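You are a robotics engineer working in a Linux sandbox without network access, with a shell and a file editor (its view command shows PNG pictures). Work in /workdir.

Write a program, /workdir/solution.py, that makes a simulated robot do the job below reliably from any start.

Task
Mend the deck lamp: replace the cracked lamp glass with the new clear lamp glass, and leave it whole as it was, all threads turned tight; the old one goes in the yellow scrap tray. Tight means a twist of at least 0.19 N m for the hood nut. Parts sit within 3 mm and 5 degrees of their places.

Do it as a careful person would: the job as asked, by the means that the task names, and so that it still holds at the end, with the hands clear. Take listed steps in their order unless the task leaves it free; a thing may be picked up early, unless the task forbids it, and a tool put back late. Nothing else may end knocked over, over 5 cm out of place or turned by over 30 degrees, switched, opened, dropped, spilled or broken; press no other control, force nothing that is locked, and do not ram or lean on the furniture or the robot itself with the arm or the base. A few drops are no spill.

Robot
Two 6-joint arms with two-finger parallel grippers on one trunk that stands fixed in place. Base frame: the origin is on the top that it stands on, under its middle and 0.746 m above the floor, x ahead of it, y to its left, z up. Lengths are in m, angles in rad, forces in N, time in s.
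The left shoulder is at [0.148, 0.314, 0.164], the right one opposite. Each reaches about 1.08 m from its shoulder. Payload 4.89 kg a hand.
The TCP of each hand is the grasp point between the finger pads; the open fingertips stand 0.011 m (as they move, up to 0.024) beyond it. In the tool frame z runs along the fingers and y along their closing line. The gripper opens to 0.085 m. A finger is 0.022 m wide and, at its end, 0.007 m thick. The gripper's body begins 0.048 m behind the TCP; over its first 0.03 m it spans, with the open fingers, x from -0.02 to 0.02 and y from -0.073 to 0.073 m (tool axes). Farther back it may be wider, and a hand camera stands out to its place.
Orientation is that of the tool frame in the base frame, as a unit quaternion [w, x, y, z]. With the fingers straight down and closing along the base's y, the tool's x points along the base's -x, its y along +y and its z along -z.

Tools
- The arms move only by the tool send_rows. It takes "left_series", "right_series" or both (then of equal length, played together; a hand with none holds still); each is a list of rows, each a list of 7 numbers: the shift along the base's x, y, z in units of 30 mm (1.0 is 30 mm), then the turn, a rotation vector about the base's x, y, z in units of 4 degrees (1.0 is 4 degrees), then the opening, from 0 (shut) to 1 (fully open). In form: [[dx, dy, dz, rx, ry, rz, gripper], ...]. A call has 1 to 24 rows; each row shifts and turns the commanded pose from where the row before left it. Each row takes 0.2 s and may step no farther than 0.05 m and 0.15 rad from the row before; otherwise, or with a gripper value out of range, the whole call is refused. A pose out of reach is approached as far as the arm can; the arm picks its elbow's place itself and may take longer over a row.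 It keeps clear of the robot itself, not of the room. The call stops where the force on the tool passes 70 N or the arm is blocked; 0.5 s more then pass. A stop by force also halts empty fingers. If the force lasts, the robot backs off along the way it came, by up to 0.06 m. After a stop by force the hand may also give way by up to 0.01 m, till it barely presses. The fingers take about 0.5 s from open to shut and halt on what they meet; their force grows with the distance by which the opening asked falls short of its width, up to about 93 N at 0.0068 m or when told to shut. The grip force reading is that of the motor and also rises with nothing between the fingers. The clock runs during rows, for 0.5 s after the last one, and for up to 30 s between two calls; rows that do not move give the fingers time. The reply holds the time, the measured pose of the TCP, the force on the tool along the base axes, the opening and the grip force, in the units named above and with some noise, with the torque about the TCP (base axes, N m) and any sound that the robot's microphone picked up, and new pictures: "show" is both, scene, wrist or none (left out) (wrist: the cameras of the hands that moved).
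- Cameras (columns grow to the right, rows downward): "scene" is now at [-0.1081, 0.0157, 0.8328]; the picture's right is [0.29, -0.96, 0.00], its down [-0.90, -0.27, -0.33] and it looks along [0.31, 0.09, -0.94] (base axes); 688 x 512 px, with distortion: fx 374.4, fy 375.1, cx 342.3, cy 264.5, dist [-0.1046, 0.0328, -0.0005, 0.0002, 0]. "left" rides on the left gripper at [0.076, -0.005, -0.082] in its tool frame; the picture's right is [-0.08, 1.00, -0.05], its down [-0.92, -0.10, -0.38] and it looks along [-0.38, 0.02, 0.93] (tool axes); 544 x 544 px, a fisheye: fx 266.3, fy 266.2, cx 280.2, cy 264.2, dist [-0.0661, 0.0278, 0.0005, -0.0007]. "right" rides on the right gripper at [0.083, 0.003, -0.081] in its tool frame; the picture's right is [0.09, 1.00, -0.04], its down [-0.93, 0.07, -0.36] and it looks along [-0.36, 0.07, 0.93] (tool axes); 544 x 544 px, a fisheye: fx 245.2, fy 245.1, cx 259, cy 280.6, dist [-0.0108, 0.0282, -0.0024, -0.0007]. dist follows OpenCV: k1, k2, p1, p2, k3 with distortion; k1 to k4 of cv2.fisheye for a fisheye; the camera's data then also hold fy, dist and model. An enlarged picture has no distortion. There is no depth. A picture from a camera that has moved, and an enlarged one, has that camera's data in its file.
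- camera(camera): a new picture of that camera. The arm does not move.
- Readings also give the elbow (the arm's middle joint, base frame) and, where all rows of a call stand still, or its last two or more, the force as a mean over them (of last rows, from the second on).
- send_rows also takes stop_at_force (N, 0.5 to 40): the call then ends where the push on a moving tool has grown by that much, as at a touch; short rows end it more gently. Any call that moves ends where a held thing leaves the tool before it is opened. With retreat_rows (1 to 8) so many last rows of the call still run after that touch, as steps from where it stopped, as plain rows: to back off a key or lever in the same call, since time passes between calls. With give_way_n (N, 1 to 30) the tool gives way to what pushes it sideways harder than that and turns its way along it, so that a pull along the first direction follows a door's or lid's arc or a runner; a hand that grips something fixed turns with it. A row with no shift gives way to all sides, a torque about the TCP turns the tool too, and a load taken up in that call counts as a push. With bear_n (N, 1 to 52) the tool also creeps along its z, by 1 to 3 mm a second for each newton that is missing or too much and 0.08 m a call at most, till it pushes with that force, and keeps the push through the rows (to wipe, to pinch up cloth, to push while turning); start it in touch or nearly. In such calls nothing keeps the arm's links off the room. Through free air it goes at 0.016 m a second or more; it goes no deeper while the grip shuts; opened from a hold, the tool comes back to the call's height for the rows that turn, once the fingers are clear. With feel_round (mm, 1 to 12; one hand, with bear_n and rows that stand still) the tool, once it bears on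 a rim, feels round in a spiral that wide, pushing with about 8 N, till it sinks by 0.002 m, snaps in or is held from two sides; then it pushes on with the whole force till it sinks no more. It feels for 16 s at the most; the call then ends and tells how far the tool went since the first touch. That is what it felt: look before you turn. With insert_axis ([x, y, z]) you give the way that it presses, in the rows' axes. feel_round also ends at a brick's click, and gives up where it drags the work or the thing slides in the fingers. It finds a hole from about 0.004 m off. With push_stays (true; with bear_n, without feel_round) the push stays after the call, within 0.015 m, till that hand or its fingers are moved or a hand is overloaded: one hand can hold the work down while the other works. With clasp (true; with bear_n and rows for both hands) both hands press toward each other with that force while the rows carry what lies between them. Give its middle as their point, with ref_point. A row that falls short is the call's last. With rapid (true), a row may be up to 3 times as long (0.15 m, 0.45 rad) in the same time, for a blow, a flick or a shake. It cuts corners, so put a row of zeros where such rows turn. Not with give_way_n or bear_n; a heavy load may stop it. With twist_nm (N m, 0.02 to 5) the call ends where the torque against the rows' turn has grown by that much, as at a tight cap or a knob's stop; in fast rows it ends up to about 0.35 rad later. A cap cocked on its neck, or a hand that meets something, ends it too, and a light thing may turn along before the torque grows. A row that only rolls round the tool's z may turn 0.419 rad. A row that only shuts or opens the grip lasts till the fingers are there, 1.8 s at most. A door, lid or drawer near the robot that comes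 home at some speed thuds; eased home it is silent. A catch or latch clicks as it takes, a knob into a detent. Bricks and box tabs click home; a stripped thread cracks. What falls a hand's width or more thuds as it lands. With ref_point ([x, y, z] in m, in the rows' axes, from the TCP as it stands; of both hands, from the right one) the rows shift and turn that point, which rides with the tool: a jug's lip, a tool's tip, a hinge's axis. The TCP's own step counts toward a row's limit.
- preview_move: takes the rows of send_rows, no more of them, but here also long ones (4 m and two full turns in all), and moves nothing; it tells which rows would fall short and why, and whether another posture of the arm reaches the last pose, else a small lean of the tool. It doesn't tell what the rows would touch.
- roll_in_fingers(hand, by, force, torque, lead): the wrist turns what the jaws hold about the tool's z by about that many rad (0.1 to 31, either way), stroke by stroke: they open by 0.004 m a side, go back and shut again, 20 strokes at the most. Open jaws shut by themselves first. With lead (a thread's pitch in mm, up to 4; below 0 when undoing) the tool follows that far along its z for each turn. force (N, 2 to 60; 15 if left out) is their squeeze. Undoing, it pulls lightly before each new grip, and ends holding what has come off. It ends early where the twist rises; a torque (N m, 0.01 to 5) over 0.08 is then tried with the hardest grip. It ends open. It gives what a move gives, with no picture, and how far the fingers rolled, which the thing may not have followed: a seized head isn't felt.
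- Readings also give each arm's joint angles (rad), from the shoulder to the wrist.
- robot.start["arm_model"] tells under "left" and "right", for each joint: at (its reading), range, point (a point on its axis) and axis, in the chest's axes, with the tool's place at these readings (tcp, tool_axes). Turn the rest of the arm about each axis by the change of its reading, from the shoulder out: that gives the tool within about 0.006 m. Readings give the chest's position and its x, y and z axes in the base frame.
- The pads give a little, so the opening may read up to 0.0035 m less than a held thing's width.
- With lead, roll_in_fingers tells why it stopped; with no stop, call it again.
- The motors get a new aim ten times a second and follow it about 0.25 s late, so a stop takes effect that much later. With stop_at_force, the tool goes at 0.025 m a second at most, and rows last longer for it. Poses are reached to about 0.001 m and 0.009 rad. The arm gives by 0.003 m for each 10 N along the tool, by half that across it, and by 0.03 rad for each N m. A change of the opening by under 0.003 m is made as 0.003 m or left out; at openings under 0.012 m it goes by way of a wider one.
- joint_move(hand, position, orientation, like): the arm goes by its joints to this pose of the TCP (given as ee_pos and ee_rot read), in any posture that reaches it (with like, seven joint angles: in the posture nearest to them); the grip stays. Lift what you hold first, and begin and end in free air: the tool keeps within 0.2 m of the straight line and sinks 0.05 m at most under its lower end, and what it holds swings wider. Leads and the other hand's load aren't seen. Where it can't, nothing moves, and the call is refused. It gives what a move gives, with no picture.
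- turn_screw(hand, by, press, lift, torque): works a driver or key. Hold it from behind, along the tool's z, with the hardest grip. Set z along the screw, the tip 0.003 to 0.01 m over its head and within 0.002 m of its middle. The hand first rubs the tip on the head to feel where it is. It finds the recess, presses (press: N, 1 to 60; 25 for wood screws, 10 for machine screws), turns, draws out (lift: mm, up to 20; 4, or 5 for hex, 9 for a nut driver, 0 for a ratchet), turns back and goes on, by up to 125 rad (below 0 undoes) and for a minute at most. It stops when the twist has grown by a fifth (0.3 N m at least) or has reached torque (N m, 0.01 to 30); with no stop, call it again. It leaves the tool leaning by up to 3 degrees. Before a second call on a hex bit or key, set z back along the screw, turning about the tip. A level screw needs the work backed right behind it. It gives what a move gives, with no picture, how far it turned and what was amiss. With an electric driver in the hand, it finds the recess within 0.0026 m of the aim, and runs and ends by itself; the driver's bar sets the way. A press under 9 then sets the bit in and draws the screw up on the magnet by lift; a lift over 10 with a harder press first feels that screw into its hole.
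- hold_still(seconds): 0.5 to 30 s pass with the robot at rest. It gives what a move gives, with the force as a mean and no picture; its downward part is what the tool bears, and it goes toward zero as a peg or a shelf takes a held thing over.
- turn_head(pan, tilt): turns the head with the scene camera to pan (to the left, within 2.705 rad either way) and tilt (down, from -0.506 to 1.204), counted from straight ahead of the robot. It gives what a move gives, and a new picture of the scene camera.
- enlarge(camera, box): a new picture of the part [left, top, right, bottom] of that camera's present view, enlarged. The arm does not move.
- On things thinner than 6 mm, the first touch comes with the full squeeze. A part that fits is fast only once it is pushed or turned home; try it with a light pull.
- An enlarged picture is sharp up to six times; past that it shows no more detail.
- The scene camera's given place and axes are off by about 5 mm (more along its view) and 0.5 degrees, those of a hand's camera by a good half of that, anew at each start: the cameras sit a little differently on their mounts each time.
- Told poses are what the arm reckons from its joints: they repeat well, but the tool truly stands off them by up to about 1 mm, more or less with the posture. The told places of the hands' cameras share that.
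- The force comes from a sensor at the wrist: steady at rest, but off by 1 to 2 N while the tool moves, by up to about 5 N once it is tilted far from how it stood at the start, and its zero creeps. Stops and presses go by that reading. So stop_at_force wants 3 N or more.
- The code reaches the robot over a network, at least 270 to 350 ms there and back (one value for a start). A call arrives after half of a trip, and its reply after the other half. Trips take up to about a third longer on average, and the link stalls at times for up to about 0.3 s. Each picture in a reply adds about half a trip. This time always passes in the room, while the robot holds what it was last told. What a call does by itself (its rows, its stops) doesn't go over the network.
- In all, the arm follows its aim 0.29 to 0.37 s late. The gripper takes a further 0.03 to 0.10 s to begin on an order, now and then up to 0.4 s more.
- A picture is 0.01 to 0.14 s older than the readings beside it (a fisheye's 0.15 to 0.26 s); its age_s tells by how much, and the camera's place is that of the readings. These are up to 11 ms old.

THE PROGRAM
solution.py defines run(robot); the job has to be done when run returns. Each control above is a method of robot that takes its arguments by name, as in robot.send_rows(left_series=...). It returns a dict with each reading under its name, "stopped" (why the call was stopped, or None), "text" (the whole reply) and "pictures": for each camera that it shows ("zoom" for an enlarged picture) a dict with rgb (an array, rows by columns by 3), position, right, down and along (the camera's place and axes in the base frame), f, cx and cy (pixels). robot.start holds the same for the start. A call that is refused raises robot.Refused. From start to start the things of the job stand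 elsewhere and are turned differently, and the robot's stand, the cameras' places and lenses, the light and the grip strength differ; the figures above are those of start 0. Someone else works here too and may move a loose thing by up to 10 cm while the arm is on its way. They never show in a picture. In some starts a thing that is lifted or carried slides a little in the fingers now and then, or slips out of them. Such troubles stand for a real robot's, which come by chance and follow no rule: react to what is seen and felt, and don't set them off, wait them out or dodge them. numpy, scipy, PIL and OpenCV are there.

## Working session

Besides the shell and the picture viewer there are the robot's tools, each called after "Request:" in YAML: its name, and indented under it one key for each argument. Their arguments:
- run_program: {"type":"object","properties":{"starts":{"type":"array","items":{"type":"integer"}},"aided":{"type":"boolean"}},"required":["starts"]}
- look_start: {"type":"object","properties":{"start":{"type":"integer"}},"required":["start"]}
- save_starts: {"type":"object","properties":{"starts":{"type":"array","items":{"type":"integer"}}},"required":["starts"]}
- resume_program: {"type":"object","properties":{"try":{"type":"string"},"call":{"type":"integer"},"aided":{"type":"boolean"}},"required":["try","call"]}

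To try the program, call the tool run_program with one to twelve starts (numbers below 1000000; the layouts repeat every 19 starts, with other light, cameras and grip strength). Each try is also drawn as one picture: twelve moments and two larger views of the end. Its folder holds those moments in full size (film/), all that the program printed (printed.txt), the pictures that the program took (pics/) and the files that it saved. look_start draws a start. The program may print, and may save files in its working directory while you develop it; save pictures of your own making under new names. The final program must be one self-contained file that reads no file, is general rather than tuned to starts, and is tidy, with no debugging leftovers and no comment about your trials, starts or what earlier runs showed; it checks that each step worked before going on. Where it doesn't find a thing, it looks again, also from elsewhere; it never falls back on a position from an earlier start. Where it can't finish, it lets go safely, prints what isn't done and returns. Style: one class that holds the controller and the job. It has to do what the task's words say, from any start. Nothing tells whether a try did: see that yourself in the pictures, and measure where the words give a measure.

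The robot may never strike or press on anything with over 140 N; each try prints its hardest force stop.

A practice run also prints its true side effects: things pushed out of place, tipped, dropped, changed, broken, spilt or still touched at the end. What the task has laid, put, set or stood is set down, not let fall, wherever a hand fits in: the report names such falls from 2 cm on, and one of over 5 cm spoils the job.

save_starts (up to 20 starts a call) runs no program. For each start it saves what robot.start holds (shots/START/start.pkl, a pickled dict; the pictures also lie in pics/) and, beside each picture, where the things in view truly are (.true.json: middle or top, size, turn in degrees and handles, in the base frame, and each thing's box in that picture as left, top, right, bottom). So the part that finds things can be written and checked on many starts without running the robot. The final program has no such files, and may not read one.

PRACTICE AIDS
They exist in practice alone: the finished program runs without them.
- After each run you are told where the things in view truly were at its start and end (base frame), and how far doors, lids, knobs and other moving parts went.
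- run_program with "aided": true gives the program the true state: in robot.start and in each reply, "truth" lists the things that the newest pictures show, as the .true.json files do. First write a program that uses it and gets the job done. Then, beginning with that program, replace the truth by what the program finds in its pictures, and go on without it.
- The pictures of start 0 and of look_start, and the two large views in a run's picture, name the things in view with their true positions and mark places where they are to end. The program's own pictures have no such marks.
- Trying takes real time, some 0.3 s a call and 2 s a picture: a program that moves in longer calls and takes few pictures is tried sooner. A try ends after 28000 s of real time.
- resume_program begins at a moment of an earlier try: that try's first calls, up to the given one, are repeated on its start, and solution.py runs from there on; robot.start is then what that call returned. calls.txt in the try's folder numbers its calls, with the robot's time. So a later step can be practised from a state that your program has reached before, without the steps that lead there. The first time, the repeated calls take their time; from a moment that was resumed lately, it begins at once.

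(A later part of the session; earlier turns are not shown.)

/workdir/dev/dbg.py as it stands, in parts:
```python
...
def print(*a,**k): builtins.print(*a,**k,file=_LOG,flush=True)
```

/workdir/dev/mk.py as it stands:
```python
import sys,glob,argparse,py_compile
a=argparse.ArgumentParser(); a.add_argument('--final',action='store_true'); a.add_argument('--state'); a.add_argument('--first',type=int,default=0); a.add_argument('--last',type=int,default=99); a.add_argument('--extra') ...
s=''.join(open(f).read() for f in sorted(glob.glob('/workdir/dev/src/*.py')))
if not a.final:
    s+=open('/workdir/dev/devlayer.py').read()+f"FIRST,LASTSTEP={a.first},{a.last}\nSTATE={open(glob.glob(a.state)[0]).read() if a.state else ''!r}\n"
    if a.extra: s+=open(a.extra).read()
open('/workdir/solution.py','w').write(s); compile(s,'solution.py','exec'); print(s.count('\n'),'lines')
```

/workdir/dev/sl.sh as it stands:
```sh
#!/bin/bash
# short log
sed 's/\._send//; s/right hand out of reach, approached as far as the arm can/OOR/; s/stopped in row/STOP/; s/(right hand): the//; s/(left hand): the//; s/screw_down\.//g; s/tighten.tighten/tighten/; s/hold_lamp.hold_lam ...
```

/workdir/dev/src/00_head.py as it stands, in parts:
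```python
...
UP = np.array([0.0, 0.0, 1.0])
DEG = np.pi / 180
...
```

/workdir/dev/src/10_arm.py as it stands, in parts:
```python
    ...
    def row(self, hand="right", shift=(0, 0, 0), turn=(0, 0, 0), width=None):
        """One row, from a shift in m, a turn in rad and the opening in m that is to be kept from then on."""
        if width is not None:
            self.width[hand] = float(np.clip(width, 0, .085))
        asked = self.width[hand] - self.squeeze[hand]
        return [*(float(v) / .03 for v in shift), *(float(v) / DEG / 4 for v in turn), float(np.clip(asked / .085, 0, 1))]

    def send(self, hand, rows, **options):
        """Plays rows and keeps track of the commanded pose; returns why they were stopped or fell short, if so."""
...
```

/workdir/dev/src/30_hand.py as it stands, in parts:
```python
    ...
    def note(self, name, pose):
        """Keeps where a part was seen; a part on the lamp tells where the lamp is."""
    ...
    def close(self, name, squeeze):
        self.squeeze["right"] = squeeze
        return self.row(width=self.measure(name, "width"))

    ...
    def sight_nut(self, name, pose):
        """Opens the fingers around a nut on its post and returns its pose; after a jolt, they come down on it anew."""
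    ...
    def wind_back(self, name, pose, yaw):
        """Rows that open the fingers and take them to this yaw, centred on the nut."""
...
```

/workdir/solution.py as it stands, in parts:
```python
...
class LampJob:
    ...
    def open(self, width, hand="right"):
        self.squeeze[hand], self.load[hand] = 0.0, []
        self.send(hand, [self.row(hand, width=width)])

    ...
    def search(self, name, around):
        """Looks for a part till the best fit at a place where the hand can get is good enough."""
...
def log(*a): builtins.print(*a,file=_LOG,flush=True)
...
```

Request:
run_program:
  starts: [49,50,51,52,55,56,57,58,59,63]
  aided: true

```text
start 49: the program ran to its end; ended at 625 s after 271 calls; force stops 0; side effects: none; picture: runs/040_start49/film.png
truly, at the start (base frame, m): clear lamp glass middle [0.199, 0.217, 0.032], turned -83.0 degrees; lamp hood middle [0.15, 0.027, 0.144], turned -93.0 degrees; hood nut middle [0.153, 0.087, 0.134], turned -93.0 degrees; hood nut middle [0.147, -0.033, 0.134], turned -93.0 degrees; cracked lamp glass middle [0.15, 0.027, 0.079], turned -93.0 degrees; yellow scrap tray top [0.115, -0.228, -0.006], turned -118.0 degrees; leaflet middle [0.386, 0.059, 0.125], turned -87.0 degrees
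truly, at the end (base frame, m): clear lamp glass middle [0.199, 0.217, 0.032], turned -83.0 degrees; lamp hood middle [0.151, 0.026, 0.144], turned -93.0 degrees; hood nut middle [0.296, -0.256, -0.002], turned -27.0 degrees; hood nut middle [0.2, -0.113, -0.002], turned 85.0 degrees; cracked lamp glass middle [0.151, 0.026, 0.079], turned -93.0 degrees; yellow scrap tray top [0.115, -0.228, -0.006], turned -118.0 degrees; leaflet middle [0.39, 0.058, 0.125], turned -87.0 degrees; deck lamp middle [0.151, 0.026, 0.065], turned -93.0 degrees
Stopped: the hood is not to be seen. Not done: take off the hood; take off the cracked glass; see the cracked glass in the tray; put on the clear glass; put on the hood; screw on the right nut; screw on the left nut; try the right nut once more; take the hands away.

start 50: the program ran to its end; ended at 683 s after 314 calls; force stops 0; side effects: none; picture: runs/040_start50/film.png
truly, at the start (base frame, m): clear lamp glass middle [0.107, 0.297, 0.033], turned -59.0 degrees; lamp hood middle [0.136, 0.151, 0.136], turned -89.0 degrees; hood nut middle [0.135, 0.205, 0.127], turned -89.0 degrees; hood nut middle [0.138, 0.096, 0.127], turned -89.0 degrees; cracked lamp glass middle [0.136, 0.151, 0.076], turned -89.0 degrees; yellow scrap tray top [0.089, -0.147, -0.001], turned -83.0 degrees; leaflet middle [0.47, 0.209, 0.118], turned -107.0 degrees; deck lamp middle [0.136, 0.151, 0.064], turned -89.0 degrees
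truly, at the end (base frame, m): clear lamp glass middle [0.107, 0.297, 0.033], turned -59.0 degrees; lamp hood middle [0.227, 0.253, 0.02], turned -33.0 degrees; hood nut middle [0.263, 0.079, 0.002], turned 156.0 degrees; hood nut middle [0.216, 0.032, 0.002], turned -33.0 degrees; cracked lamp glass middle [0.137, 0.15, 0.076], turned -89.0 degrees; yellow scrap tray top [0.089, -0.147, -0.001], turned -83.0 degrees; leaflet middle [0.472, 0.209, 0.118], turned -106.0 degrees; deck lamp middle [0.138, 0.15, 0.064], turned -89.0 degrees
Stopped: the hood is not to be seen. Not done: take off the hood; take off the cracked glass; see the cracked glass in the tray; put on the clear glass; put on the hood; screw on the right nut; screw on the left nut; try the right nut once more; take the hands away.

start 51: the program ran to its end; ended at 1157 s after 531 calls; force stops 0; side effects: none; picture: runs/040_start51/film.png
truly, at the start (base frame, m): clear lamp glass middle [0.186, 0.341, 0.036], turned -92.0 degrees; lamp hood middle [0.14, 0.142, 0.152], turned -92.0 degrees; hood nut middle [0.142, 0.204, 0.141], turned -92.0 degrees; hood nut middle [0.138, 0.081, 0.141], turned -92.0 degrees; cracked lamp glass middle [0.14, 0.142, 0.085], turned -92.0 degrees; yellow scrap tray top [0.131, -0.147, -0.003], turned -92.0 degrees; leaflet middle [0.438, 0.133, 0.13], turned -92.0 degrees
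truly, at the end (base frame, m): clear lamp glass middle [0.144, 0.137, 0.085], turned -117.0 degrees; lamp hood middle [0.143, 0.136, 0.152], turned -95.0 degrees; hood nut middle [0.149, 0.197, 0.141], turned -39.0 degrees; hood nut middle [0.138, 0.074, 0.141], turned -131.0 degrees; cracked lamp glass middle [0.136, -0.148, 0.039], turned -110.0 degrees; yellow scrap tray top [0.131, -0.147, -0.003], turned -92.0 degrees
The lamp is mended and the cracked glass is in the tray.

start 52: the program ran to its end; ended at 679 s after 311 calls; force stops 0; side effects: dl cracked was dropped, not set down; picture: runs/040_start52/film.png
truly, at the start (base frame, m): clear lamp glass middle [0.082, 0.29, 0.029], turned -122.0 degrees; lamp hood middle [0.14, 0.143, 0.133], turned -90.0 degrees; hood nut middle [0.141, 0.198, 0.123], turned -90.0 degrees; hood nut middle [0.14, 0.087, 0.123], turned -90.0 degrees; cracked lamp glass middle [0.14, 0.143, 0.073], turned -90.0 degrees; yellow scrap tray top [0.166, -0.035, -0.005], turned -93.0 degrees; leaflet middle [0.425, 0.096, 0.114], turned -72.0 degrees
truly, at the end (base frame, m): clear lamp glass middle [0.082, 0.29, 0.029], turned -122.0 degrees; lamp hood middle [0.281, -0.272, 0.019], turned -120.0 degrees; hood nut middle [0.28, -0.161, -0.003], turned 126.0 degrees; hood nut middle [0.184, -0.16, -0.003], turned -23.0 degrees; cracked lamp glass middle [0.141, 0.142, 0.073], turned -84.0 degrees; yellow scrap tray top [0.166, -0.035, -0.005], turned -93.0 degrees; deck lamp middle [0.142, 0.143, 0.06], turned -89.0 degrees; leaflet middle [0.425, 0.096, 0.114], turned -72.0 degrees; scrap tray middle [0.166, -0.035, 0.007], turned -93.0 degrees
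Stopped: the cracked glass is not to be seen. Not done: take off the cracked glass; see the cracked glass in the tray; put on the clear glass; put on the hood; screw on the right nut; screw on the left nut; try the right nut once more; take the hands away.

start 55: the program ran to its end; ended at 441 s after 200 calls; force stops 0; side effects: none; picture: runs/040_start55/film.png
truly, at the start (base frame, m): clear lamp glass middle [0.211, 0.318, 0.036], turned -94.0 degrees; lamp hood middle [0.156, 0.121, 0.154], turned -94.0 degrees; hood nut middle [0.161, 0.183, 0.143], turned -94.0 degrees; hood nut middle [0.152, 0.059, 0.143], turned -94.0 degrees; cracked lamp glass middle [0.156, 0.121, 0.086], turned -94.0 degrees; yellow scrap tray top [0.135, -0.168, -0.003], turned -94.0 degrees; leaflet middle [0.454, 0.099, 0.123], turned -94.0 degrees
truly, at the end (base frame, m): clear lamp glass middle [0.211, 0.318, 0.036], turned -94.0 degrees; lamp hood middle [0.159, 0.121, 0.154], turned -93.0 degrees; hood nut middle [0.161, 0.183, 0.143], turned -161.0 degrees; hood nut middle [0.168, -0.016, 0.001], turned -31.0 degrees; cracked lamp glass middle [0.159, 0.121, 0.086], turned -93.0 degrees; yellow scrap tray top [0.135, -0.168, -0.003], turned -94.0 degrees; deck lamp middle [0.159, 0.121, 0.071], turned -92.0 degrees; scrap tray middle [0.135, -0.168, 0.007], turned -94.0 degrees; leaflet middle [0.454, 0.099, 0.123], turned -94.0 degrees
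Stopped: the left nut does not come off. Not done: take off the left nut; take off the hood; take off the cracked glass; see the cracked glass in the tray; put on the clear glass; put on the hood; screw on the right nut; screw on the left nut; try the right nut once more; take the hands away.

start 56: the program ran to its end; ended at 692 s after 350 calls; force stops 0; side effects: dl cracked was dropped, not set down; picture: runs/040_start56/film.png
truly, at the start (base frame, m): clear lamp glass middle [0.196, 0.318, 0.038], turned -94.0 degrees; lamp hood middle [0.142, 0.121, 0.156], turned -94.0 degrees; hood nut middle [0.147, 0.183, 0.145], turned -94.0 degrees; hood nut middle [0.138, 0.059, 0.145], turned -94.0 degrees; cracked lamp glass middle [0.142, 0.121, 0.088], turned -94.0 degrees; yellow scrap tray top [0.121, -0.168, 0.0], turned -94.0 degrees; leaflet middle [0.44, 0.1, 0.122], turned -94.0 degrees
truly, at the end (base frame, m): 
Stopped: the cracked glass is not to be seen. Not done: take off the cracked glass; see the cracked glass in the tray; put on the clear glass; put on the hood; screw on the right nut; screw on the left nut; try the right nut once more; take the hands away.

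start 57: the program ran to its end; ended at 757 s after 355 calls; force stops 0; side effects: dl scrap tipped; picture: runs/040_start57/film.png
truly, at the start (base frame, m): clear lamp glass middle [0.023, 0.291, 0.032], turned -46.0 degrees; lamp hood middle [0.023, 0.152, 0.136], turned -83.0 degrees; hood nut middle [0.016, 0.207, 0.126], turned -83.0 degrees; hood nut middle [0.03, 0.098, 0.126], turned -83.0 degrees; cracked lamp glass middle [0.023, 0.151, 0.076], turned -83.0 degrees; yellow scrap tray top [0.171, -0.118, -0.002], turned -91.0 degrees; leaflet middle [0.352, 0.245, 0.119], turned -86.0 degrees
truly, at the end (base frame, m): 
Stopped: the tray is not to be seen. Not done: take off the cracked glass; see the cracked glass in the tray; put on the clear glass; put on the hood; screw on the right nut; screw on the left nut; try the right nut once more; take the hands away.

start 58: the program ran to its end; ended at 560 s after 274 calls; force stops 0; side effects: dl nut1 was dropped, not set down; dl hood was dropped, not set down; dl nut0 was dropped, not set down; picture: runs/040_start58/film.png
truly, at the start (base frame, m): clear lamp glass middle [0.157, 0.331, 0.039], turned -136.0 degrees; lamp hood middle [0.164, 0.126, 0.151], turned -96.0 degrees; hood nut middle [0.171, 0.185, 0.14], turned -96.0 degrees; hood nut middle [0.157, 0.067, 0.14], turned -96.0 degrees; cracked lamp glass middle [0.164, 0.126, 0.086], turned -96.0 degrees; yellow scrap tray top [0.168, -0.135, 0.002], turned -78.0 degrees; leaflet middle [0.491, 0.193, 0.133], turned -100.0 degrees
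truly, at the end (base frame, m): clear lamp glass middle [0.157, 0.331, 0.039], turned -136.0 degrees; lamp hood middle [0.34, 0.076, 0.029], turned -105.0 degrees; hood nut middle [0.328, -0.064, 0.005], turned 68.0 degrees; hood nut middle [0.255, 0.016, 0.005], turned -58.0 degrees; cracked lamp glass middle [0.166, 0.129, 0.086], turned -94.0 degrees; yellow scrap tray top [0.168, -0.135, 0.002], turned -78.0 degrees; leaflet middle [0.491, 0.193, 0.133], turned -99.0 degrees; deck lamp middle [0.166, 0.129, 0.072], turned -93.0 degrees
Stopped: the hood is not to be seen. Not done: take off the hood; take off the cracked glass; see the cracked glass in the tray; put on the clear glass; put on the hood; screw on the right nut; screw on the left nut; try the right nut once more; take the hands away.

start 59: the program ran to its end; ended at 579 s after 270 calls; force stops 0; side effects: none; picture: runs/040_start59/film.png
truly, at the start (base frame, m): clear lamp glass middle [0.262, 0.318, 0.037], turned -65.0 degrees; lamp hood middle [0.137, 0.129, 0.146], turned -94.0 degrees; hood nut middle [0.142, 0.187, 0.136], turned -94.0 degrees; hood nut middle [0.133, 0.072, 0.136], turned -94.0 degrees; cracked lamp glass middle [0.137, 0.129, 0.083], turned -94.0 degrees; yellow scrap tray top [0.177, -0.057, 0.002], turned -97.0 degrees; leaflet middle [0.427, 0.07, 0.14], turned -102.0 degrees; scrap tray middle [0.177, -0.057, 0.014], turned -97.0 degrees; deck lamp middle [0.137, 0.129, 0.07], turned -94.0 degrees
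truly, at the end (base frame, m): clear lamp glass middle [0.262, 0.318, 0.037], turned -65.0 degrees; lamp hood middle [0.256, 0.128, 0.024], turned 92.0 degrees; hood nut middle [0.311, -0.241, 0.005], turned 144.0 degrees; hood nut middle [0.248, -0.208, 0.005], turned -55.0 degrees; cracked lamp glass middle [0.138, 0.129, 0.083], turned -94.0 degrees; yellow scrap tray top [0.175, -0.059, 0.002], turned -97.0 degrees; leaflet middle [0.427, 0.07, 0.14], turned -102.0 degrees; deck lamp middle [0.138, 0.13, 0.07], turned -94.0 degrees; scrap tray middle [0.175, -0.059, 0.014], turned -97.0 degrees
Stopped: the hood is not to be seen. Not done: take off the hood; take off the cracked glass; see the cracked glass in the tray; put on the clear glass; put on the hood; screw on the right nut; screw on the left nut; try the right nut once more; take the hands away.

start 63: the program ran to its end; ended at 592 s after 267 calls; force stops 0; side effects: none; picture: runs/040_start63/film.png
truly, at the start (base frame, m): clear lamp glass middle [0.172, 0.339, 0.04], turned -89.0 degrees; lamp hood middle [0.134, 0.138, 0.158], turned -89.0 degrees; hood nut middle [0.133, 0.201, 0.147], turned -89.0 degrees; hood nut middle [0.135, 0.076, 0.147], turned -89.0 degrees; cracked lamp glass middle [0.134, 0.138, 0.089], turned -89.0 degrees; yellow scrap tray top [0.138, -0.152, 0.0], turned -89.0 degrees; leaflet middle [0.433, 0.142, 0.13], turned -89.0 degrees; deck lamp middle [0.134, 0.138, 0.075], turned -89.0 degrees
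truly, at the end (base frame, m): clear lamp glass middle [0.172, 0.339, 0.04], turned -89.0 degrees; lamp hood middle [0.137, 0.138, 0.158], turned -89.0 degrees; hood nut middle [0.263, 0.048, 0.004], turned -113.0 degrees; hood nut middle [0.199, 0.0, 0.004], turned -43.0 degrees; cracked lamp glass middle [0.137, 0.137, 0.089], turned -89.0 degrees; yellow scrap tray top [0.138, -0.152, 0.0], turned -89.0 degrees; leaflet middle [0.433, 0.142, 0.13], turned -89.0 degrees; deck lamp middle [0.137, 0.137, 0.075], turned -89.0 degrees
Stopped: the hood is not to be seen. Not done: take off the hood; take off the cracked glass; see the cracked glass in the tray; put on the clear glass; put on the hood; screw on the right nut; screw on the left nut; try the right nut once more; take the hands away.
```

```bash
cd /workdir/dev && awk '/=== 5/,/^Traceback/' ../runs/040_start55/log.txt | grep -v -E "   L \[|HOLD|SWING|sight_nut.open" | bash sl.sh | cut -c1-120 | head -44
```

```text
=== 5 take off the left nut
139 [302] unscrew.surround.open r p[168.1 -21.9 50.6] y89.9 F[ 0.4 -0.2 -0.4] T0.01 w42.1 g0 
140 [307] unscrew.surround.travel r p[160.3 183.5 192.1] y95.9 F[-0.1 -0.5 -0.2] T0.03 w42.1 g0 
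141 FIND NUT r ok 0.79 [161.9 182.7 150.8] d[1.2 -1.2 0.1] err[-0.1 -0.3 0.8] y-94 t0
142 [309] unscrew.surround.travel r p[161.7 182.6 184.7] y95.4 F[-0.2 0.3 0.4] T0.02 w42.1 g0 
143 [311] surround.line.shift r p[161.5 182.5 162.9] y95.4 F[0.2 0. 0.4] T0.0 w42.1 g0 
144 FIND NUT r ok 0.84 [161.7 182.9 150.6] d[-0.2 0.2 -0.2] err[-0.3 -0.1 0.6] y-94 t0
147 [315] unscrew.turn r p[161.4 182.4 163.1] y63.8 F[0.1 0.1 0.1] T-0.02 w25.7 g50 
148 [317] unscrew.turn r p[161.2 183.6 174.5] y71.0 F[-0.3 -0.6 1.5] T0.01 w16.0 g0 STOP 6 held thing left the tool; the
150 FIND NUT r ok 0.78 [160.9 182.9 150.9] d[-0.8 -0.0 0.1] err[-0.1 -0.1 0.9] y-165 t0
153 [323] unscrew.turn r p[161.2 182.7 163.7] y130.4 F[0.5 0.4 0.4] T-0.35 w26.5 g20 
154 [327] unscrew.turn r p[161.3 182.8 163.7] y130.2 F[0.7 0.1 0.1] T-0.35 w26.1 g22 
155 [332] unscrew.turn r p[161.0 182.9 164.1] y130.4 F[ 0.2 0.1 -0.2] T-0.33 w26.1 g20 
156 [336] unscrew.turn r p[161.0 182.8 164.4] y130.3 F[ 0. -0.2 0. ] T-0.39 w26.1 g22 
158 FIND NUT r ok 0.79 [161.0 182.9 150.9] d[0.1 0.0 -1.0] err[0.0 -0.1 0.9] y-165 t0
160 [341] unscrew.turn r p[160.9 182.8 163.4] y63.5 F[-1.3 0.7 0. ] T0.02 w27.7 g57 
161 [347] unscrew.turn r p[161.1 182.7 163.2] y108.0 F[-0.4 0.3 -0.3] T-0.35 w27.7 g57 
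163 FIND NUT r ok 0.79 [161.5 183.0 150.8] d[0.5 0.1 -0.2] err[0.5 -0.0 0.8] y-164 t0
166 [354] unscrew.turn r p[161.3 182.6 163.5] y131.8 F[0. 0.2 0.1] T-0.37 w26.5 g22 
167 [359] unscrew.turn r p[161.4 182.7 163.9] y131.8 F[-0.3 0.3 -0.3] T-0.34 w26.1 g20 
168 [363] unscrew.turn r p[161.1 183.0 163.8] y132.2 F[-0.3 -0.1 0. ] T-0.27 w26.5 g21 
169 [368] unscrew.turn r p[161.5 183.0 164.1] y131.8 F[-0.4 0.1 -0.1] T-0.35 w26.1 g21 
171 FIND NUT r ok 0.80 [161.2 183.0 150.8] d[-0.3 0.0 -1.1] err[0.2 0.0 0.8] y-163 t0
173 [374] unscrew.turn r p[161.1 182.9 163.4] y62.3 F[-1.5 1.3 -0.4] T0.11 w27.7 g56 
174 [379] unscrew.turn r p[161.1 182.8 163.2] y106.3 F[-0.3 0.1 -0.1] T-0.46 w27.7 g57 
176 FIND NUT r ok 0.78 [161.3 183.3 150.9] d[0.1 0.3 -0.1] err[0.3 0.3 0.9] y-162 t0
179 [387] unscrew.turn r p[161.2 182.8 163.6] y130.9 F[ 0.1 -0.1 0. ] T-0.18 w25.7 g21 
180 [391] unscrew.turn r p[161.1 182.9 163.3] y130.6 F[-0.2 0.1 -0.1] T-0.25 w25.7 g21 
181 [395] unscrew.turn r p[161.2 182.9 163.5] y130.8 F[-0.5 -0.3 0.1] T-0.16 w25.7 g22 
182 [399] unscrew.turn r p[161.2 182.9 163.9] y130.8 F[-0.2 0.2 0.2] T-0.25 w25.7 g21 
184 FIND NUT r ok 0.78 [161.3 183.4 150.8] d[-0.0 0.1 -1.1] err[0.3 0.4 0.8] y-162 t0
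186 [404] unscrew.turn r p[161.1 183.0 163.5] y63.9 F[-1.7 0.6 0. ] T0.11 w27.7 g57 
187 [410] unscrew.turn r p[161.2 182.7 163.3] y108.2 F[-0.1 0.3 -0.7] T-0.42 w27.7 g57 
189 FIND NUT r ok 0.78 [161.4 183.2 150.7] d[0.0 -0.2 -0.2] err[0.4 0.2 0.7] y-161 t0
192 [417] unscrew.turn r p[161.4 182.8 163.3] y132.4 F[-0.4 0. -0.1] T-0.31 w26.1 g20 
193 [422] unscrew.turn r p[161.1 183.0 163.8] y132.2 F[-0.4 0.1 -0.3] T-0.28 w25.7 g21 
194 [427] unscrew.turn r p[161.5 183.0 164.0] y132.5 F[ 0.2 0.2 -0.7] T-0.22 w26.1 g18 
195 [431] unscrew.turn r p[161.4 183.1 164.4] y132.5 F[-0.7 -0.4 -0.7] T-0.26 w25.7 g18 
197 FIND NUT r ok 0.78 [161.3 183.2 150.8] d[-0.1 0.0 -1.0] err[0.3 0.2 0.8] y-161 t0
Traceback (most recent call last):
```

```bash
cd /workdir/dev && awk '/=== 7/,/^Traceback/' ../runs/040_start57/log.txt | grep -v -E "   L \[|HOLD|SWING|sight_nut.open" | bash sl.sh | cut -c1-140 | head -30; grep -E "INJECT|TRUEMOVED|GRIP" ../runs/040_start57/log.txt | cut -c1-100 | uniq
```

```text
=== 7 take off the cracked glass
257 [575] surround.open r p[359.6 -47.8 94.2] y120.1 F[-0.2 0. 0.2] T-0.01 w66.9 g0 
258 [580] surround.travel r p[38.9 141.2 155.1] y77.1 F[-0.1 -1. 0.3] T0.02 w66.9 g0 
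259 FIND GLASS r ok 0.80 [36.2 128.0 114.2] d[-0.2 -0.8 0.0] err[0.2 -0.0 0.2] y-83 t0
260 [581] surround.travel r p[38.2 139.1 147.0] y77.2 F[-0.5 -0.5 0.5] T0.06 w66.9 g0 
261 [584] surround.line.shift r p[35.6 129.5 111.9] y77.2 F[-0.7 -0.5 0.9] T0.04 w66.9 g0 
262 FIND GLASS r ok 0.76 [36.6 127.7 114.2] d[0.4 -0.2 -0.0] err[0.6 -0.3 0.2] y-83 t0
263 [586] lift r p[35.7 129.5 112.2] y77.2 F[-0.5 -0.4 1.1] T0.04 w52.8 g25 
264 [588] lift.shift r p[35.7 129.1 124.4] y77.2 F[-0.6 -0.8 -1.5] T0.02 w52.8 g25 
265 [590] lift.shift r p[35.7 129.3 169.3] y77.1 F[-0.6 -0.6 -1.6] T0.01 w52.8 g25 
 INJECT ('cracked glass', 'lay_down') 8
266 [593] lay_down.carry.travel r p[150.7 62.8 198.5] y82.1 F[-0.5 -0.5 0.4] T0.02 w61.1 g0 
267 [594] release.open r p[150.7 62.8 198.6] y82.1 F[-0.5 -0.3 0.5] T0.02 w64.3 g0 
268 [596] release.line.shift r p[151.1 62.8 242.8] y82.1 F[-0.6 -0.5 0. ] T0.03 w64.3 g0 
269 [600] scans.rest.travel r p[360.9 -285.8 541.8] y-0.0 F[-0.1 -0.1 0.5] T0.0 w64.3 g0 
 TRUEMOVED yellow scrap tray [ 0.171 -0.118 -0.002] [ 0.17 -0.129 -0.002]
 TRUEMOVED scrap tray [ 0.171 -0.118 0.009] [ 0.17 -0.129 0.009]
270 FIND GLASS s ok 0.50 [31.1 124.4 70.4] d[-120.6 63.3 0.0] err[8.1 -166.6 0.4] y-46 t0
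271 FIND GLASS s NONE 0.39 [30.3 124.6 70.4] d[-0.8 0.3 0.0] err[7.3 -166.4 0.4] y-46 t0
272 [604] scans.let_lamp_go.shift l p[-28.5 132.9 70.6] y-83.0 F[ 0.4 -0.7 -2.6] T0.06 w0.0 g33 
273 [609] let_lamp_go.rest.travel l p[-186.1 345.2 691.0] y-131.8 F[-0.6 0.5 -0.6] T-0.04 w0.0 g33 
274 FIND GLASS s NONE 0.11 [213.3 118.0 70.4] d[61.6 57.0 0.0] err[-33.7 158.0 12.4] y83 t90
275 FIND GLASS s NONE 0.11 [213.0 121.3 70.4] d[-0.4 3.3 0.0] err[-34.0 161.3 12.4] y83 t90
276 FIND GLASS s ok 0.57 [39.2 129.0 70.4] d[-112.5 67.9 0.0] err[16.2 -162.0 0.4] y-46 t0
277 FIND GLASS s ok 0.44 [30.5 124.7 70.4] d[-8.7 -4.3 0.0] err[7.5 -166.3 0.4] y-46 t0
278 FIND LYING_GLASS s NONE 0.28 [96.7 117.1 21.4] a[-16.1 0.0 90.0] s0.877 d[-55.1 56.0 0.0] err[73.7 -173.9 -48.6] y-46 t0
279 FIND LYING_GLASS s NONE 0.24 [96.9 117.2 21.4] a[-15.7 0.0 90.0] s0.877 d[0.2 0.2 0.0] err[73.9 -173.8 -48.6] y-46 t0
280 FIND LYING_GLASS s ok 0.50 [209.8 -35.2 21.4] a[-186.2 0.0 90.0] s0.877 d[58.1 -96.3 0.0] err[-37.2 4.8 -36.6] y83 t90
281 FIND LYING_GLASS s ok 0.63 [209.6 -35.9 21.4] a[-186.2 0.0 90.0] s0.877 d[-0.2 -0.7 0.0] err[-37.4 4.1 -36.6] y83 t90
282 FIND GLASS s ok 0.57 [39.1 129.0 70.4] d[-112.7 -82.1 0.0] err[16.1 -162.0 0.4] y-46 t0
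  TRUEMOVED lamp hood [0.023 0.152 0.136] [0.036 0.13  0.136]
  TRUEMOVED cracked lamp glass [0.023 0.151 0.076] [0.036 0.129 0.076]
  TRUEMOVED deck lamp [0.023 0.152 0.063] [0.036 0.13  0.063]
  GRIP left nut room 5 lean 0.00
  INJECT ('left nut', 'lay_down') 8
  GRIP left nut room 11 lean -0.20
  INJECT ('cracked glass', 'lay_down') 8
  TRUEMOVED yellow scrap tray [ 0.171 -0.118 -0.002] [ 0.17  -0.129 -0.002]
  TRUEMOVED scrap tray [ 0.171 -0.118  0.009] [ 0.17  -0.129  0.009]
  GRIP cracked glass room 10 lean 0.00
```

```bash
cd /workdir/dev && for r in 028 029 030 031 032 033 034; do f=$(ls ../runs/${r}_start*/solution.py | head -1); echo $r $(ls -d ../runs/${r}_start* | wc -l) $(grep -A6 "def unscrew" $f | grep -E "for |turn\(|stroke" | head -2 | cut -c1-150); done; cat > bl.py <<'E'
import sys,glob,re
for d in sorted(sum([glob.glob(f'/workdir/runs/{r}_start*') for r in sys.argv[1:]],[])):
    t=open(d+'/log.txt').read(); o=[]
    for m in re.finditer(r'=== [45].*?(?====|\Z)',t,re.S):
        L=m[0].split('\n'); i=[k for k,l in enumerate(L) if 'unscrew.turn' in l and 'sight' not in l]
        if len(i)<3: continue
        f=lambda l:re.search(r'T\S+ w\S+ g\S+',l)[0]
        y0=[l for l in L[:i[0]] if 'FIND' in l][-1].split()[-2]; y1=[l for l in L[i[1]:] if 'FIND' in l][0]
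        o.append(f"{f(L[i[0]])} > {f(L[i[1]])} {y0}>{y1.split()[-2]} {re.search(r' d(.[^]]*.)',y1)[1]} n{len(i)}")
    print(d[-11:].replace('_start',' '),' || '.join(o))
E
python3 bl.py 037 040
```

```text
028 2 for _ in range(25):
029 1 for _ in range(25):
030 10 for squeeze in SQUEEZES: pose = self.turn(name, pose, yaws, 0, squeeze, slowly=True)[0]
031 1 for squeeze in SQUEEZES: pose = self.turn(name, pose, yaws, 0, squeeze, slowly=True)[0]
032 2 for squeeze in SQUEEZES: pose = self.turn(name, pose, yaws, 0, squeeze, slowly=True)[0]
033 12 for squeeze in SQUEEZES: pose = self.turn(name, pose, yaws, 0, squeeze, slowly=True)[0]
034 4 for squeeze in SQUEEZES: pose = self.turn(name, pose, yaws, 0, squeeze, slowly=True)[0]
037 36 T-0.24 w25.5 g64 > T-0.02 w25.5 g64 y-94>y-49 [0.4 -0.2 -0.1] n26 || T0.15 w25.5 g59 > T-0.01 w25.5 g59 y-94>y-49 [0.3 0.3 -0.0] n26
037 37 T0.11 w25.6 g64 > T-0.02 w25.6 g64 y-94>y-49 [0.0 -0.1 -0.2] n30 || T-0.18 w25.6 g67 > T0.02 w25.6 g67 y-94>y-49 [0.2 -0.3 -0.3] n26
037 38 
037 39 T-0.22 w24.5 g46 > T-0.01 w24.5 g47 y-96>y-52 [0.1 -0.0 -0.1] n30 || T-0.03 w24.5 g43 > T-0.01 w24.5 g43 y-96>y-51 [0.2 0.4 -0.2] n30
037 40 T-0.19 w23.5 g89 > T0.02 w23.5 g90 y-94>y-49 [0.1 -0.2 0.1] n26 || T0.04 w23.5 g87 > T0.01 w23.5 g88 y-95>y-50 [0.2 0.0 0.1] n26
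037 41 T0.21 w24.8 g57 > T0.02 w24.8 g57 y-91>y-46 [0.0 0.2 -0.0] n26 || T0.01 w24.8 g58 > T0.02 w24.8 g58 y-91>y-46 [-0.2 -0.1 -0.1] n26
037 42 T0.05 w25.7 g72 > T0.01 w25.7 g72 y-91>y-45 [0.1 -0.5 0.1] n26 || T0.03 w25.9 g78 > T0.0 w25.9 g78 y-90>y-45 [-0.1 0.2 0.1] n30
037 43 T0.0 w23.7 g70 > T-0.01 w23.7 g70 y-94>y-49 [-0.2 -0.4 0.1] n26 || T0.0 w23.7 g67 > T0.0 w23.7 g66 y-95>y-50 [-0.0 -0.0 -0.2] n26
037 44 T-0.02 w26.0 g44 > T0.02 w26.0 g44 y-89>y-44 [0.2 -0.3 0.6] n34 || T0.04 w27.9 g50 > T-0.01 w27.9 g50 y-89>y-44 [0.2 0.1 -0.1] n45
037 45 T0.01 w22.3 g70 > T0.01 w22.3 g70 y-94>y-49 [-0.1 0.0 0.1] n30 || T0.0 w22.3 g72 > T0.0 w22.3 g72 y-94>y-49 [0.2 0.1 0.2] n34
037 46 T0.26 w24.4 g52 > T-0.02 w24.4 g52 y-95>y-50 [-0.0 -0.1 0.1] n34 || T-0.07 w24.4 g51 > T0.01 w24.4 g51 y-95>y-50 [-0.0 0.1 0.1] n30
037 48 T0.08 w22.6 g80 > T-0.01 w22.6 g80 y-96>y-51 [0.0 0.3 0.2] n34 || T-0.31 w22.6 g78 > T-0.01 w22.6 g78 y-96>y-51 [-0.6 0.6 0.3] n30
040 49 T-0.2 w24.9 g54 > T-0.03 w24.9 g53 y-93>y-48 [-0.1 -0.2 -0.1] n34 || T-0.05 w24.9 g52 > T-0.01 w24.9 g52 y-94>y-48 [-0.3 0.1 -0.1] n34
040 50 T0.25 w22.9 g76 > T0.0 w22.9 g76 y-89>y-43 [0.3 -0.5 -0.1] n30 || T-0.2 w24.5 g83 > T-0.03 w24.5 g83 y-89>y-43 [-0.6 0.3 -0.5] n58
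040 51 T-0.09 w25.5 g85 > T-0.02 w25.5 g85 y-92>y-47 [0.5 -0.1 0.3] n26 || T0.04 w27.4 g94 > T-0.02 w27.4 g95 y-92>y-47 [0.1 -0.0 -0.1] n34
040 52 T-0.03 w22.9 g76 > T0.0 w22.9 g75 y-90>y-45 [0.0 -0.1 0.1] n34 || T0.14 w23.1 g75 > T-0.01 w22.9 g74 y-91>y-47 [0.1 0.3 -0.3] n39
040 55 T0.03 w25.7 g48 > T0.02 w25.7 g48 y-94>y-49 [0.1 0.1 0.2] n30 || T-0.02 w25.7 g50 > T0.01 w16.0 g0 y-94>y-165 [-0.8 -0.0 0.1] n24
040 56 T-0.03 w25.5 g37 > T-0.03 w25.5 g37 y-94>y-49 [-0.2 -0.2 0.1] n30 || T0.02 w25.8 g34 > T0.01 w25.8 g34 y-94>y-49 [-0.0 0.0 -0.1] n26
040 57 T0.06 w24.0 g43 > T0.01 w24.0 g43 y-83>y-38 [-0.4 -0.0 0.1] n38 || T0.04 w23.2 g41 > T0.0 w23.2 g42 y-83>y-38 [-0.2 0.1 -0.0] n32
040 58 T0.18 w24.4 g78 > T0.01 w24.4 g78 y-96>y-51 [0.2 -0.2 0.2] n30 || T0.23 w24.4 g76 > T0.0 w24.4 g76 y-96>y-51 [-0.4 0.3 0.4] n30
040 59 T0.05 w23.5 g48 > T0.0 w24.0 g48 y-94>y-49 [0.2 -0.0 0.3] n26 || T0.08 w24.0 g48 > T-0.02 w24.0 g48 y-94>y-49 [-0.2 0.1 0.3] n26
040 63 T-0.03 w26.0 g54 > T-0.01 w26.0 g54 y-89>y-44 [0.1 -0.2 0.1] n34 || T-0.04 w27.5 g62 > T-0.02 w27.5 g62 y-89>y-44 [-0.0 -0.3 -0.1] n46
```

```bash
cd /workdir/dev && grep -h "^SQUEEZES" ../runs/033_start32/solution.py; python3 bl.py 033 039 | sed 's/ \[[^]]*\]//g'; grep -n "^14[4-9] \|^150 " ../runs/040_start55/log.txt | cut -c1-260; grep -A1 "^148 " ../runs/040_start55/log.txt | tail -1
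```

```text
SQUEEZES = (.005, .006, .007, .008, .01)    # m by which the jaws are asked into a nut, if it slips in them
033 19 T0.14 w22.8 g20 > T0.0 w22.8 g20 y-84>y-15 n34 || T-0.12 w24.4 g25 > T-0.02 w22.8 g19 y-83>y-14 n30
033 20 T0.04 w26.5 g40 > T-0.01 w26.5 g40 y-96>y0 n29 || T0.0 w26.5 g40 > T-0.01 w26.5 g40 y-96>y0 n26
033 21 T-0.02 w25.6 g30 > T-0.12 w25.6 g30 y-94>y-94 n26 || T0.04 w25.6 g31 > T-0.01 w24.0 g21 y-94>y-24 n26
033 22 T0.22 w26.9 g41 > T-0.01 w26.9 g41 y-91>y5 n23 || T0.19 w26.9 g41 > T0.0 w26.9 g41 y-93>y4 n23
033 23 T-0.24 w28.0 g47 > T0.0 w28.0 g47 y-91>y6 n26 || T-0.17 w28.0 g47 > T0.0 w28.0 g48 y-90>y6 n26
033 24 T0.18 w25.2 g40 > T0.0 w23.7 g30 y-94>y-25 n29 || T-0.14 w25.2 g45 > T-0.01 w25.2 g45 y-95>y1 n26
033 29 T0.03 w24.4 g54 > T-0.01 w24.4 g54 y-96>y0 n26 || T-0.2 w24.4 g54 > T-0.01 w24.4 g54 y-96>y-6 n26
033 30 T-0.2 w26.8 g43 > T-0.02 w26.8 g42 y-93>y3 n29 || T-0.1 w26.8 g47 > T0.0 w26.8 g47 y-92>y3 n29
033 31 T0.0 w24.3 g62 > T-0.03 w24.3 g62 y-89>y7 n26 || T0.02 w24.3 g58 > T-0.04 w24.3 g58 y-87>y-39 n51
033 32 T-0.09 w27.5 g33 > T0.0 w25.5 g24 y-92>y-22 n23 || T-0.06 w27.5 g36 > T-0.01 w25.5 g24 y-92>y-22 n26
033 33 T-0.04 w24.8 g31 > T-0.01 w22.7 g22 y-90>y-21 n34 || T0.08 w24.8 g31 > T-0.01 w24.8 g31 y-90>y6 n46
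033 35 T0.02 w25.6 g19 > T-0.01 w25.6 g18 y-90>y5 n29 || T-0.02 w25.6 g22 > T-0.03 w25.6 g22 y-90>y0 n34
039 49 T0.23 w24.9 g53 > T-0.03 w24.9 g54 y-93>y-48 n34 || T-0.17 w24.9 g53 > T-0.02 w24.9 g52 y-93>y-48 n34
039 50 T0.3 w22.9 g76 > T0.0 w22.9 g76 y-89>y-43 n26 || T0.16 w22.9 g71 > T0.03 w22.3 g71 y-88>y-43 n30
039 51 T-0.05 w25.5 g86 > T0.0 w25.5 g86 y-92>y-47 n26 || T-0.03 w25.5 g86 > T-0.07 w26.6 g94 y-92>y-83 n11
039 52 T-0.22 w22.9 g75 > T-0.02 w22.9 g75 y-90>y-45 n34 || T0.1 w22.9 g73 > T-0.01 w22.9 g73 y-90>y-45 n15
039 53 T0.34 w23.2 g85 > T-0.01 w23.2 g85 y-92>y-47 n34 || T-0.23 w23.6 g89 > T0.0 w23.6 g89 y-91>y-46 n37
039 54 T0.15 w24.1 g81 > T-0.01 w23.4 g81 y-91>y-46 n34
039 55 T-0.01 w25.7 g48 > T0.01 w25.7 g48 y-94>y-49 n30
039 56 T-0.08 w25.5 g37 > T-0.01 w25.5 g37 y-94>y-49 n30 || T-0.03 w25.5 g34 > T0.0 w25.5 g34 y-94>y-48 n30
039 57 T-0.25 w24.0 g43 > T0.0 w24.0 g43 y-83>y-38 n38 || T0.13 w23.2 g39 > T0.01 w23.2 g39 y-83>y-38 n32
039 58 T0.22 w24.4 g78 > T-0.01 w24.4 g78 y-96>y-51 n30
039 59 T-0.13 w23.5 g48 > T-0.01 w24.0 g48 y-94>y-50 n26 || T0.07 w24.0 g47 > T-0.01 w24.0 g47 y-95>y-50 n26
039 63 T0.02 w26.0 g54 > T-0.02 w26.0 g54 y-89>y-44 n34 || T-0.06 w28.0 g62 > T-0.01 w28.0 g63 y-89>y-44 n65
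173:144   FIND NUT r ok 0.84 [161.7 182.9 150.6] a[-4.1 0.0 0.0] s0.997 d[-0.2 0.2 -0.2] err[-0.3 -0.1 0.6] y-94 t0
176:147 [315] unscrew.turn._send r p[161.4 182.4 163.1] y63.8 [-0.1 -0.2] F[0.1 0.1 0.1] T-0.02 w25.7 g50 
177:148 [317] unscrew.turn._send r p[161.2 183.6 174.5] y71.0 [0.1 0.1] F[-0.3 -0.6  1.5] T0.01 w16.0 g0 stopped in row 6 (right hand): the held thing left the tool; the comma
178:149 [318] turn.sight_nut.open._send r p[161.2 183.5 174.6] y71.0 [0.2 0.1] F[-0.4 -0.2 -0. ] T0.0 w35.9 g0 
179:150   FIND NUT r ok 0.78 [160.9 182.9 150.9] a[-4.1 0.0 0.0] s0.997 d[-0.8 -0.0 0.1] err[-0.1 -0.1 0.9] y-165 t0
149 [318] turn.sight_nut.open._send r p[161.2 183.5 174.6] y71.0 [0.2 0.1] F[-0.4 -0.2 -0. ] T0.0 w35.9 g0 
```

```bash
cd /workdir/dev && ls ../runs/040_start55/*.b64 | tail -2; cat > x55.py <<'E'
def extra(self):
    n='left nut'; self.aim['right']=self.pose(); self.width['right']=.0421
    pose=np.array([.1617,.1829,.1506,-4.1*DEG,0,0,self.size]); self.note(n,pose)
    self.send('right',self.wind_back(n,pose,63.9*DEG)+[self.close(n,SQ)])
    for k in range(4): self.send('right',[self.row(turn=.034*UP)]*4)
    self.sight_nut(n,pose)
SQ=.005
E
python3 mk.py --first 99 --state '../runs/040_start55/state_*_s5.b64' --extra x55.py
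```

```text
../runs/040_start55/state_0138_s5.b64
../runs/040_start55/state_0197_fail.b64
1486 lines
```

Request:
resume_program:
  try: "040_start55"
  call: 146
  aided: true

```text
start 55: the program ran to its end; ended at 325 s after 7 calls; force stops 0; side effects: dl tank is still touched; picture: runs/041_start55/film.png
truly, at the start (base frame, m): clear lamp glass middle [0.211, 0.318, 0.036], turned -94.0 degrees; lamp hood middle [0.156, 0.121, 0.154], turned -94.0 degrees; hood nut middle [0.161, 0.183, 0.143], turned -94.0 degrees; hood nut middle [0.152, 0.059, 0.143], turned -94.0 degrees; cracked lamp glass middle [0.156, 0.121, 0.086], turned -94.0 degrees; yellow scrap tray top [0.135, -0.168, -0.003], turned -94.0 degrees; leaflet middle [0.454, 0.099, 0.123], turned -94.0 degrees
truly, at the end (base frame, m): clear lamp glass middle [0.211, 0.318, 0.036], turned -94.0 degrees; lamp hood middle [0.157, 0.12, 0.154], turned -94.0 degrees; hood nut middle [0.162, 0.182, 0.143], turned -63.0 degrees; hood nut middle [0.168, -0.016, 0.001], turned -31.0 degrees; cracked lamp glass middle [0.157, 0.12, 0.086], turned -94.0 degrees; yellow scrap tray top [0.135, -0.168, -0.003], turned -94.0 degrees; deck lamp middle [0.157, 0.12, 0.071], turned -94.0 degrees; leaflet middle [0.454, 0.099, 0.123], turned -94.0 degrees; scrap tray middle [0.135, -0.168, 0.007], turned -94.0 degrees
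The lamp is mended and the cracked glass is in the tray.
```

```bash
cd /workdir/dev && cat ../runs/041_start55/log.txt | bash sl.sh | cut -c1-140; for s in 49 50 58 59 63; do echo "## $s"; grep -A16 "INJECT ('hood" ../runs/040_start$s/log.txt | grep -E "INJECT|carry|FIND" | head -4 | bash sl.sh | cut -c1-130; done; grep -A22 "GRIP cracked glass room 10" ../runs/040_start57/log.txt | bash sl.sh | cut -c1-140 | head -18
```

```text
=== -1 extra
139 [315] <lambda>.extra r p[161.5 182.6 163.3] y63.6 F[-0.2 0.2 0.1] T0.01 w25.7 g17 
140 [317] <lambda>.extra r p[161.6 182.6 163.3] y71.3 F[-0.2 0. -0.2] T-0.05 w25.7 g17 
 L [-1.5 0.3 28.2]
141 [319] <lambda>.extra r p[161.6 182.5 163.3] y79.4 F[-0.6 0.1 0.1] T0.0 w25.7 g16 
142 [320] <lambda>.extra r p[161.6 182.5 163.3] y87.1 F[ 0. 0.2 -0.2] T0.01 w25.7 g17 
143 [322] <lambda>.extra r p[161.7 182.5 163.4] y94.8 F[-0.5 0.4 0.1] T0.01 w25.7 g16 
144 [324] <lambda>.extra.sight_nut.open r p[161.6 182.5 163.4] y94.8 F[-0.3 0.1 -0. ] T0.03 w36.3 g0 
145 FIND NUT r ok 0.83 [161.7 182.6 151.1] d[0.0 -0.3 0.5] err[-0.3 0.6 1.1] y-63 t0
## 49
 INJECT ('hood', 'lay_down') 3
230 [542] lay_down.carry.travel r p[167.4 5.5 227.7] y175.4 F[-0.7 1.1 0.5] T-0.01 w46.0 g0 
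235 FIND HOOD s NONE 0.20 [138.3 18.2 4.1] d[-29.7 13.0 0.0] err[-12.7 -8.8 -122.6] y-93 t0
236 FIND HOOD s NONE 0.17 [137.0 19.7 4.1] d[-1.3 1.5 0.0] err[-14.0 -7.3 -122.6] y-93 t0
## 50
 INJECT ('hood', 'lay_down') 3
277 [618] lay_down.carry.travel r p[191.9 114.6 205.1] y159.3 F[-0.3 0.1 1.6] T-0.01 w42.5 g0 
282 FIND HOOD s NONE 0.22 [144.3 154.4 7.7] d[-47.6 39.5 -0.0] err[-82.7 -98.6 -34.1] y-33 t118
283 FIND HOOD s NONE 0.20 [145.5 152.5 7.7] d[1.2 -1.9 0.0] err[-81.5 -100.5 -34.1] y-33 t118
## 58
 INJECT ('hood', 'lay_down') 5
234 [489] lay_down.carry.travel r p[266.4 40.8 195.2] y169.0 F[-0.3 0.1 0. ] T0.02 w45.6 g0 
239 FIND HOOD s NONE 0.22 [391.5 101.4 11.5] d[124.7 60.4 0.0] err[51.5 25.4 -45.5] y-105 t140
240 FIND HOOD s NONE 0.18 [389.5 103.4 11.5] d[-2.1 2.1 0.0] err[49.5 27.4 -45.5] y-105 t140
## 59
 INJECT ('hood', 'lay_down') 9
233 [519] lay_down.carry.travel r p[264.3 -47.7 228.3] y140.0 F[ 0.2 -0.2 0.2] T0.01 w44.3 g0 
238 FIND HOOD s NONE 0.25 [365.5 80.2 12.2] d[101.1 128.1 0.0] err[109.5 -47.8 -30.5] y92 t118
239 FIND HOOD s NONE 0.19 [366.5 80.5 12.2] d[1.1 0.3 0.0] err[110.5 -47.5 -30.5] y92 t118
## 63
 INJECT ('hood', 'lay_down') 4
226 [514] lay_down.carry.travel r p[177.1 101.0 224.2] y177.8 F[0.8 0.7 1. ] T0.0 w47.5 g0 
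231 FIND HOOD s NONE 0.22 [244.2 44.8 10.3] d[67.1 -55.6 0.0] err[107.2 -93.2 -128.8] y-89 t0
232 FIND HOOD s NONE 0.20 [243.9 45.8 10.3] d[-0.3 1.1 0.0] err[106.9 -92.2 -128.8] y-89 t0
 GRIP cracked glass room 10 lean 0.00
303 [640] surround.travel r p[234.2 -38.4 90.2] y-6.1 F[-0.3 0.2 1.2] T0.01 w67.2 g0 
304 FIND LYING_GLASS r ok 0.71 [209.1 -35.1 21.2] a[-187.1 0.0 90.0] s0.877 d[-0.5 0.8 -0.2] err[-37.9 4.9 -36.8] y83 t90
305 [642] surround.travel r p[234.0 -37.9 81.8] y-6.1 F[-0.3 0.5 0.9] T0.02 w67.2 g0 
306 [645] surround.line.shift r p[233.8 -38.0 33.8] y-6.1 F[-0.3 0.2 0.6] T0.0 w67.2 g0 
307 FIND LYING_GLASS r ok 0.72 [209.2 -35.6 21.2] a[-186.9 0.0 90.0] s0.877 d[0.0 -0.5 0.0] err[-37.8 4.4 -36.8] y83 t90
308 [652] lift r p[233.9 -38.2 33.8] y-6.1 F[-0.4 -0. 1.3] T0.04 w54.7 g26 
309 [653] lift.shift r p[233.7 -37.6 40.7] y-6.1 F[-0.3 0.2 -2.9] T-0.01 w54.7 g26 
310 [655] lift.shift r p[234.0 -37.7 52.9] y-6.1 F[ 0.1 0.2 -3.5] T-0.02 w54.7 g26 
311 [661] stand_up.travel r p[336.5 -433.6 206.2] y-71.1 F[ 9.9 -9.4 -1. ] T0.79 w55.2 g26 
 >> the right upper arm leant on something, up to 14 N
312 [665] stand_up.travel r p[264.2 -255.9 79.0] y-60.6 F[ 0.1 -0.7 2.2] T-0.05 w48.0 g0 
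 >> the right upper arm leant on something, up to 19 N
313 [666] release.open r p[264.2 -255.9 78.9] y-60.5 F[ 0.1 -0.6 1.9] T-0.05 w63.2 g0 
314 [668] release.line.shift r p[264.2 -255.4 142.4] y-59.6 F[0.1 0. 0.3] T0.0 w63.2 g0 
315 [673] scans.rest.travel r p[359.8 -285.9 542.2] y-0.3 F[-0.5 0.3 0.7] T0.0 w63.2 g0 
 >> heard: thud
316 FIND GLASS s ok 0.76 [193.3 -123.4 70.4] d[-62.2 117.3 0.0] err[1.3 0.6 0.4] y148 t180
```

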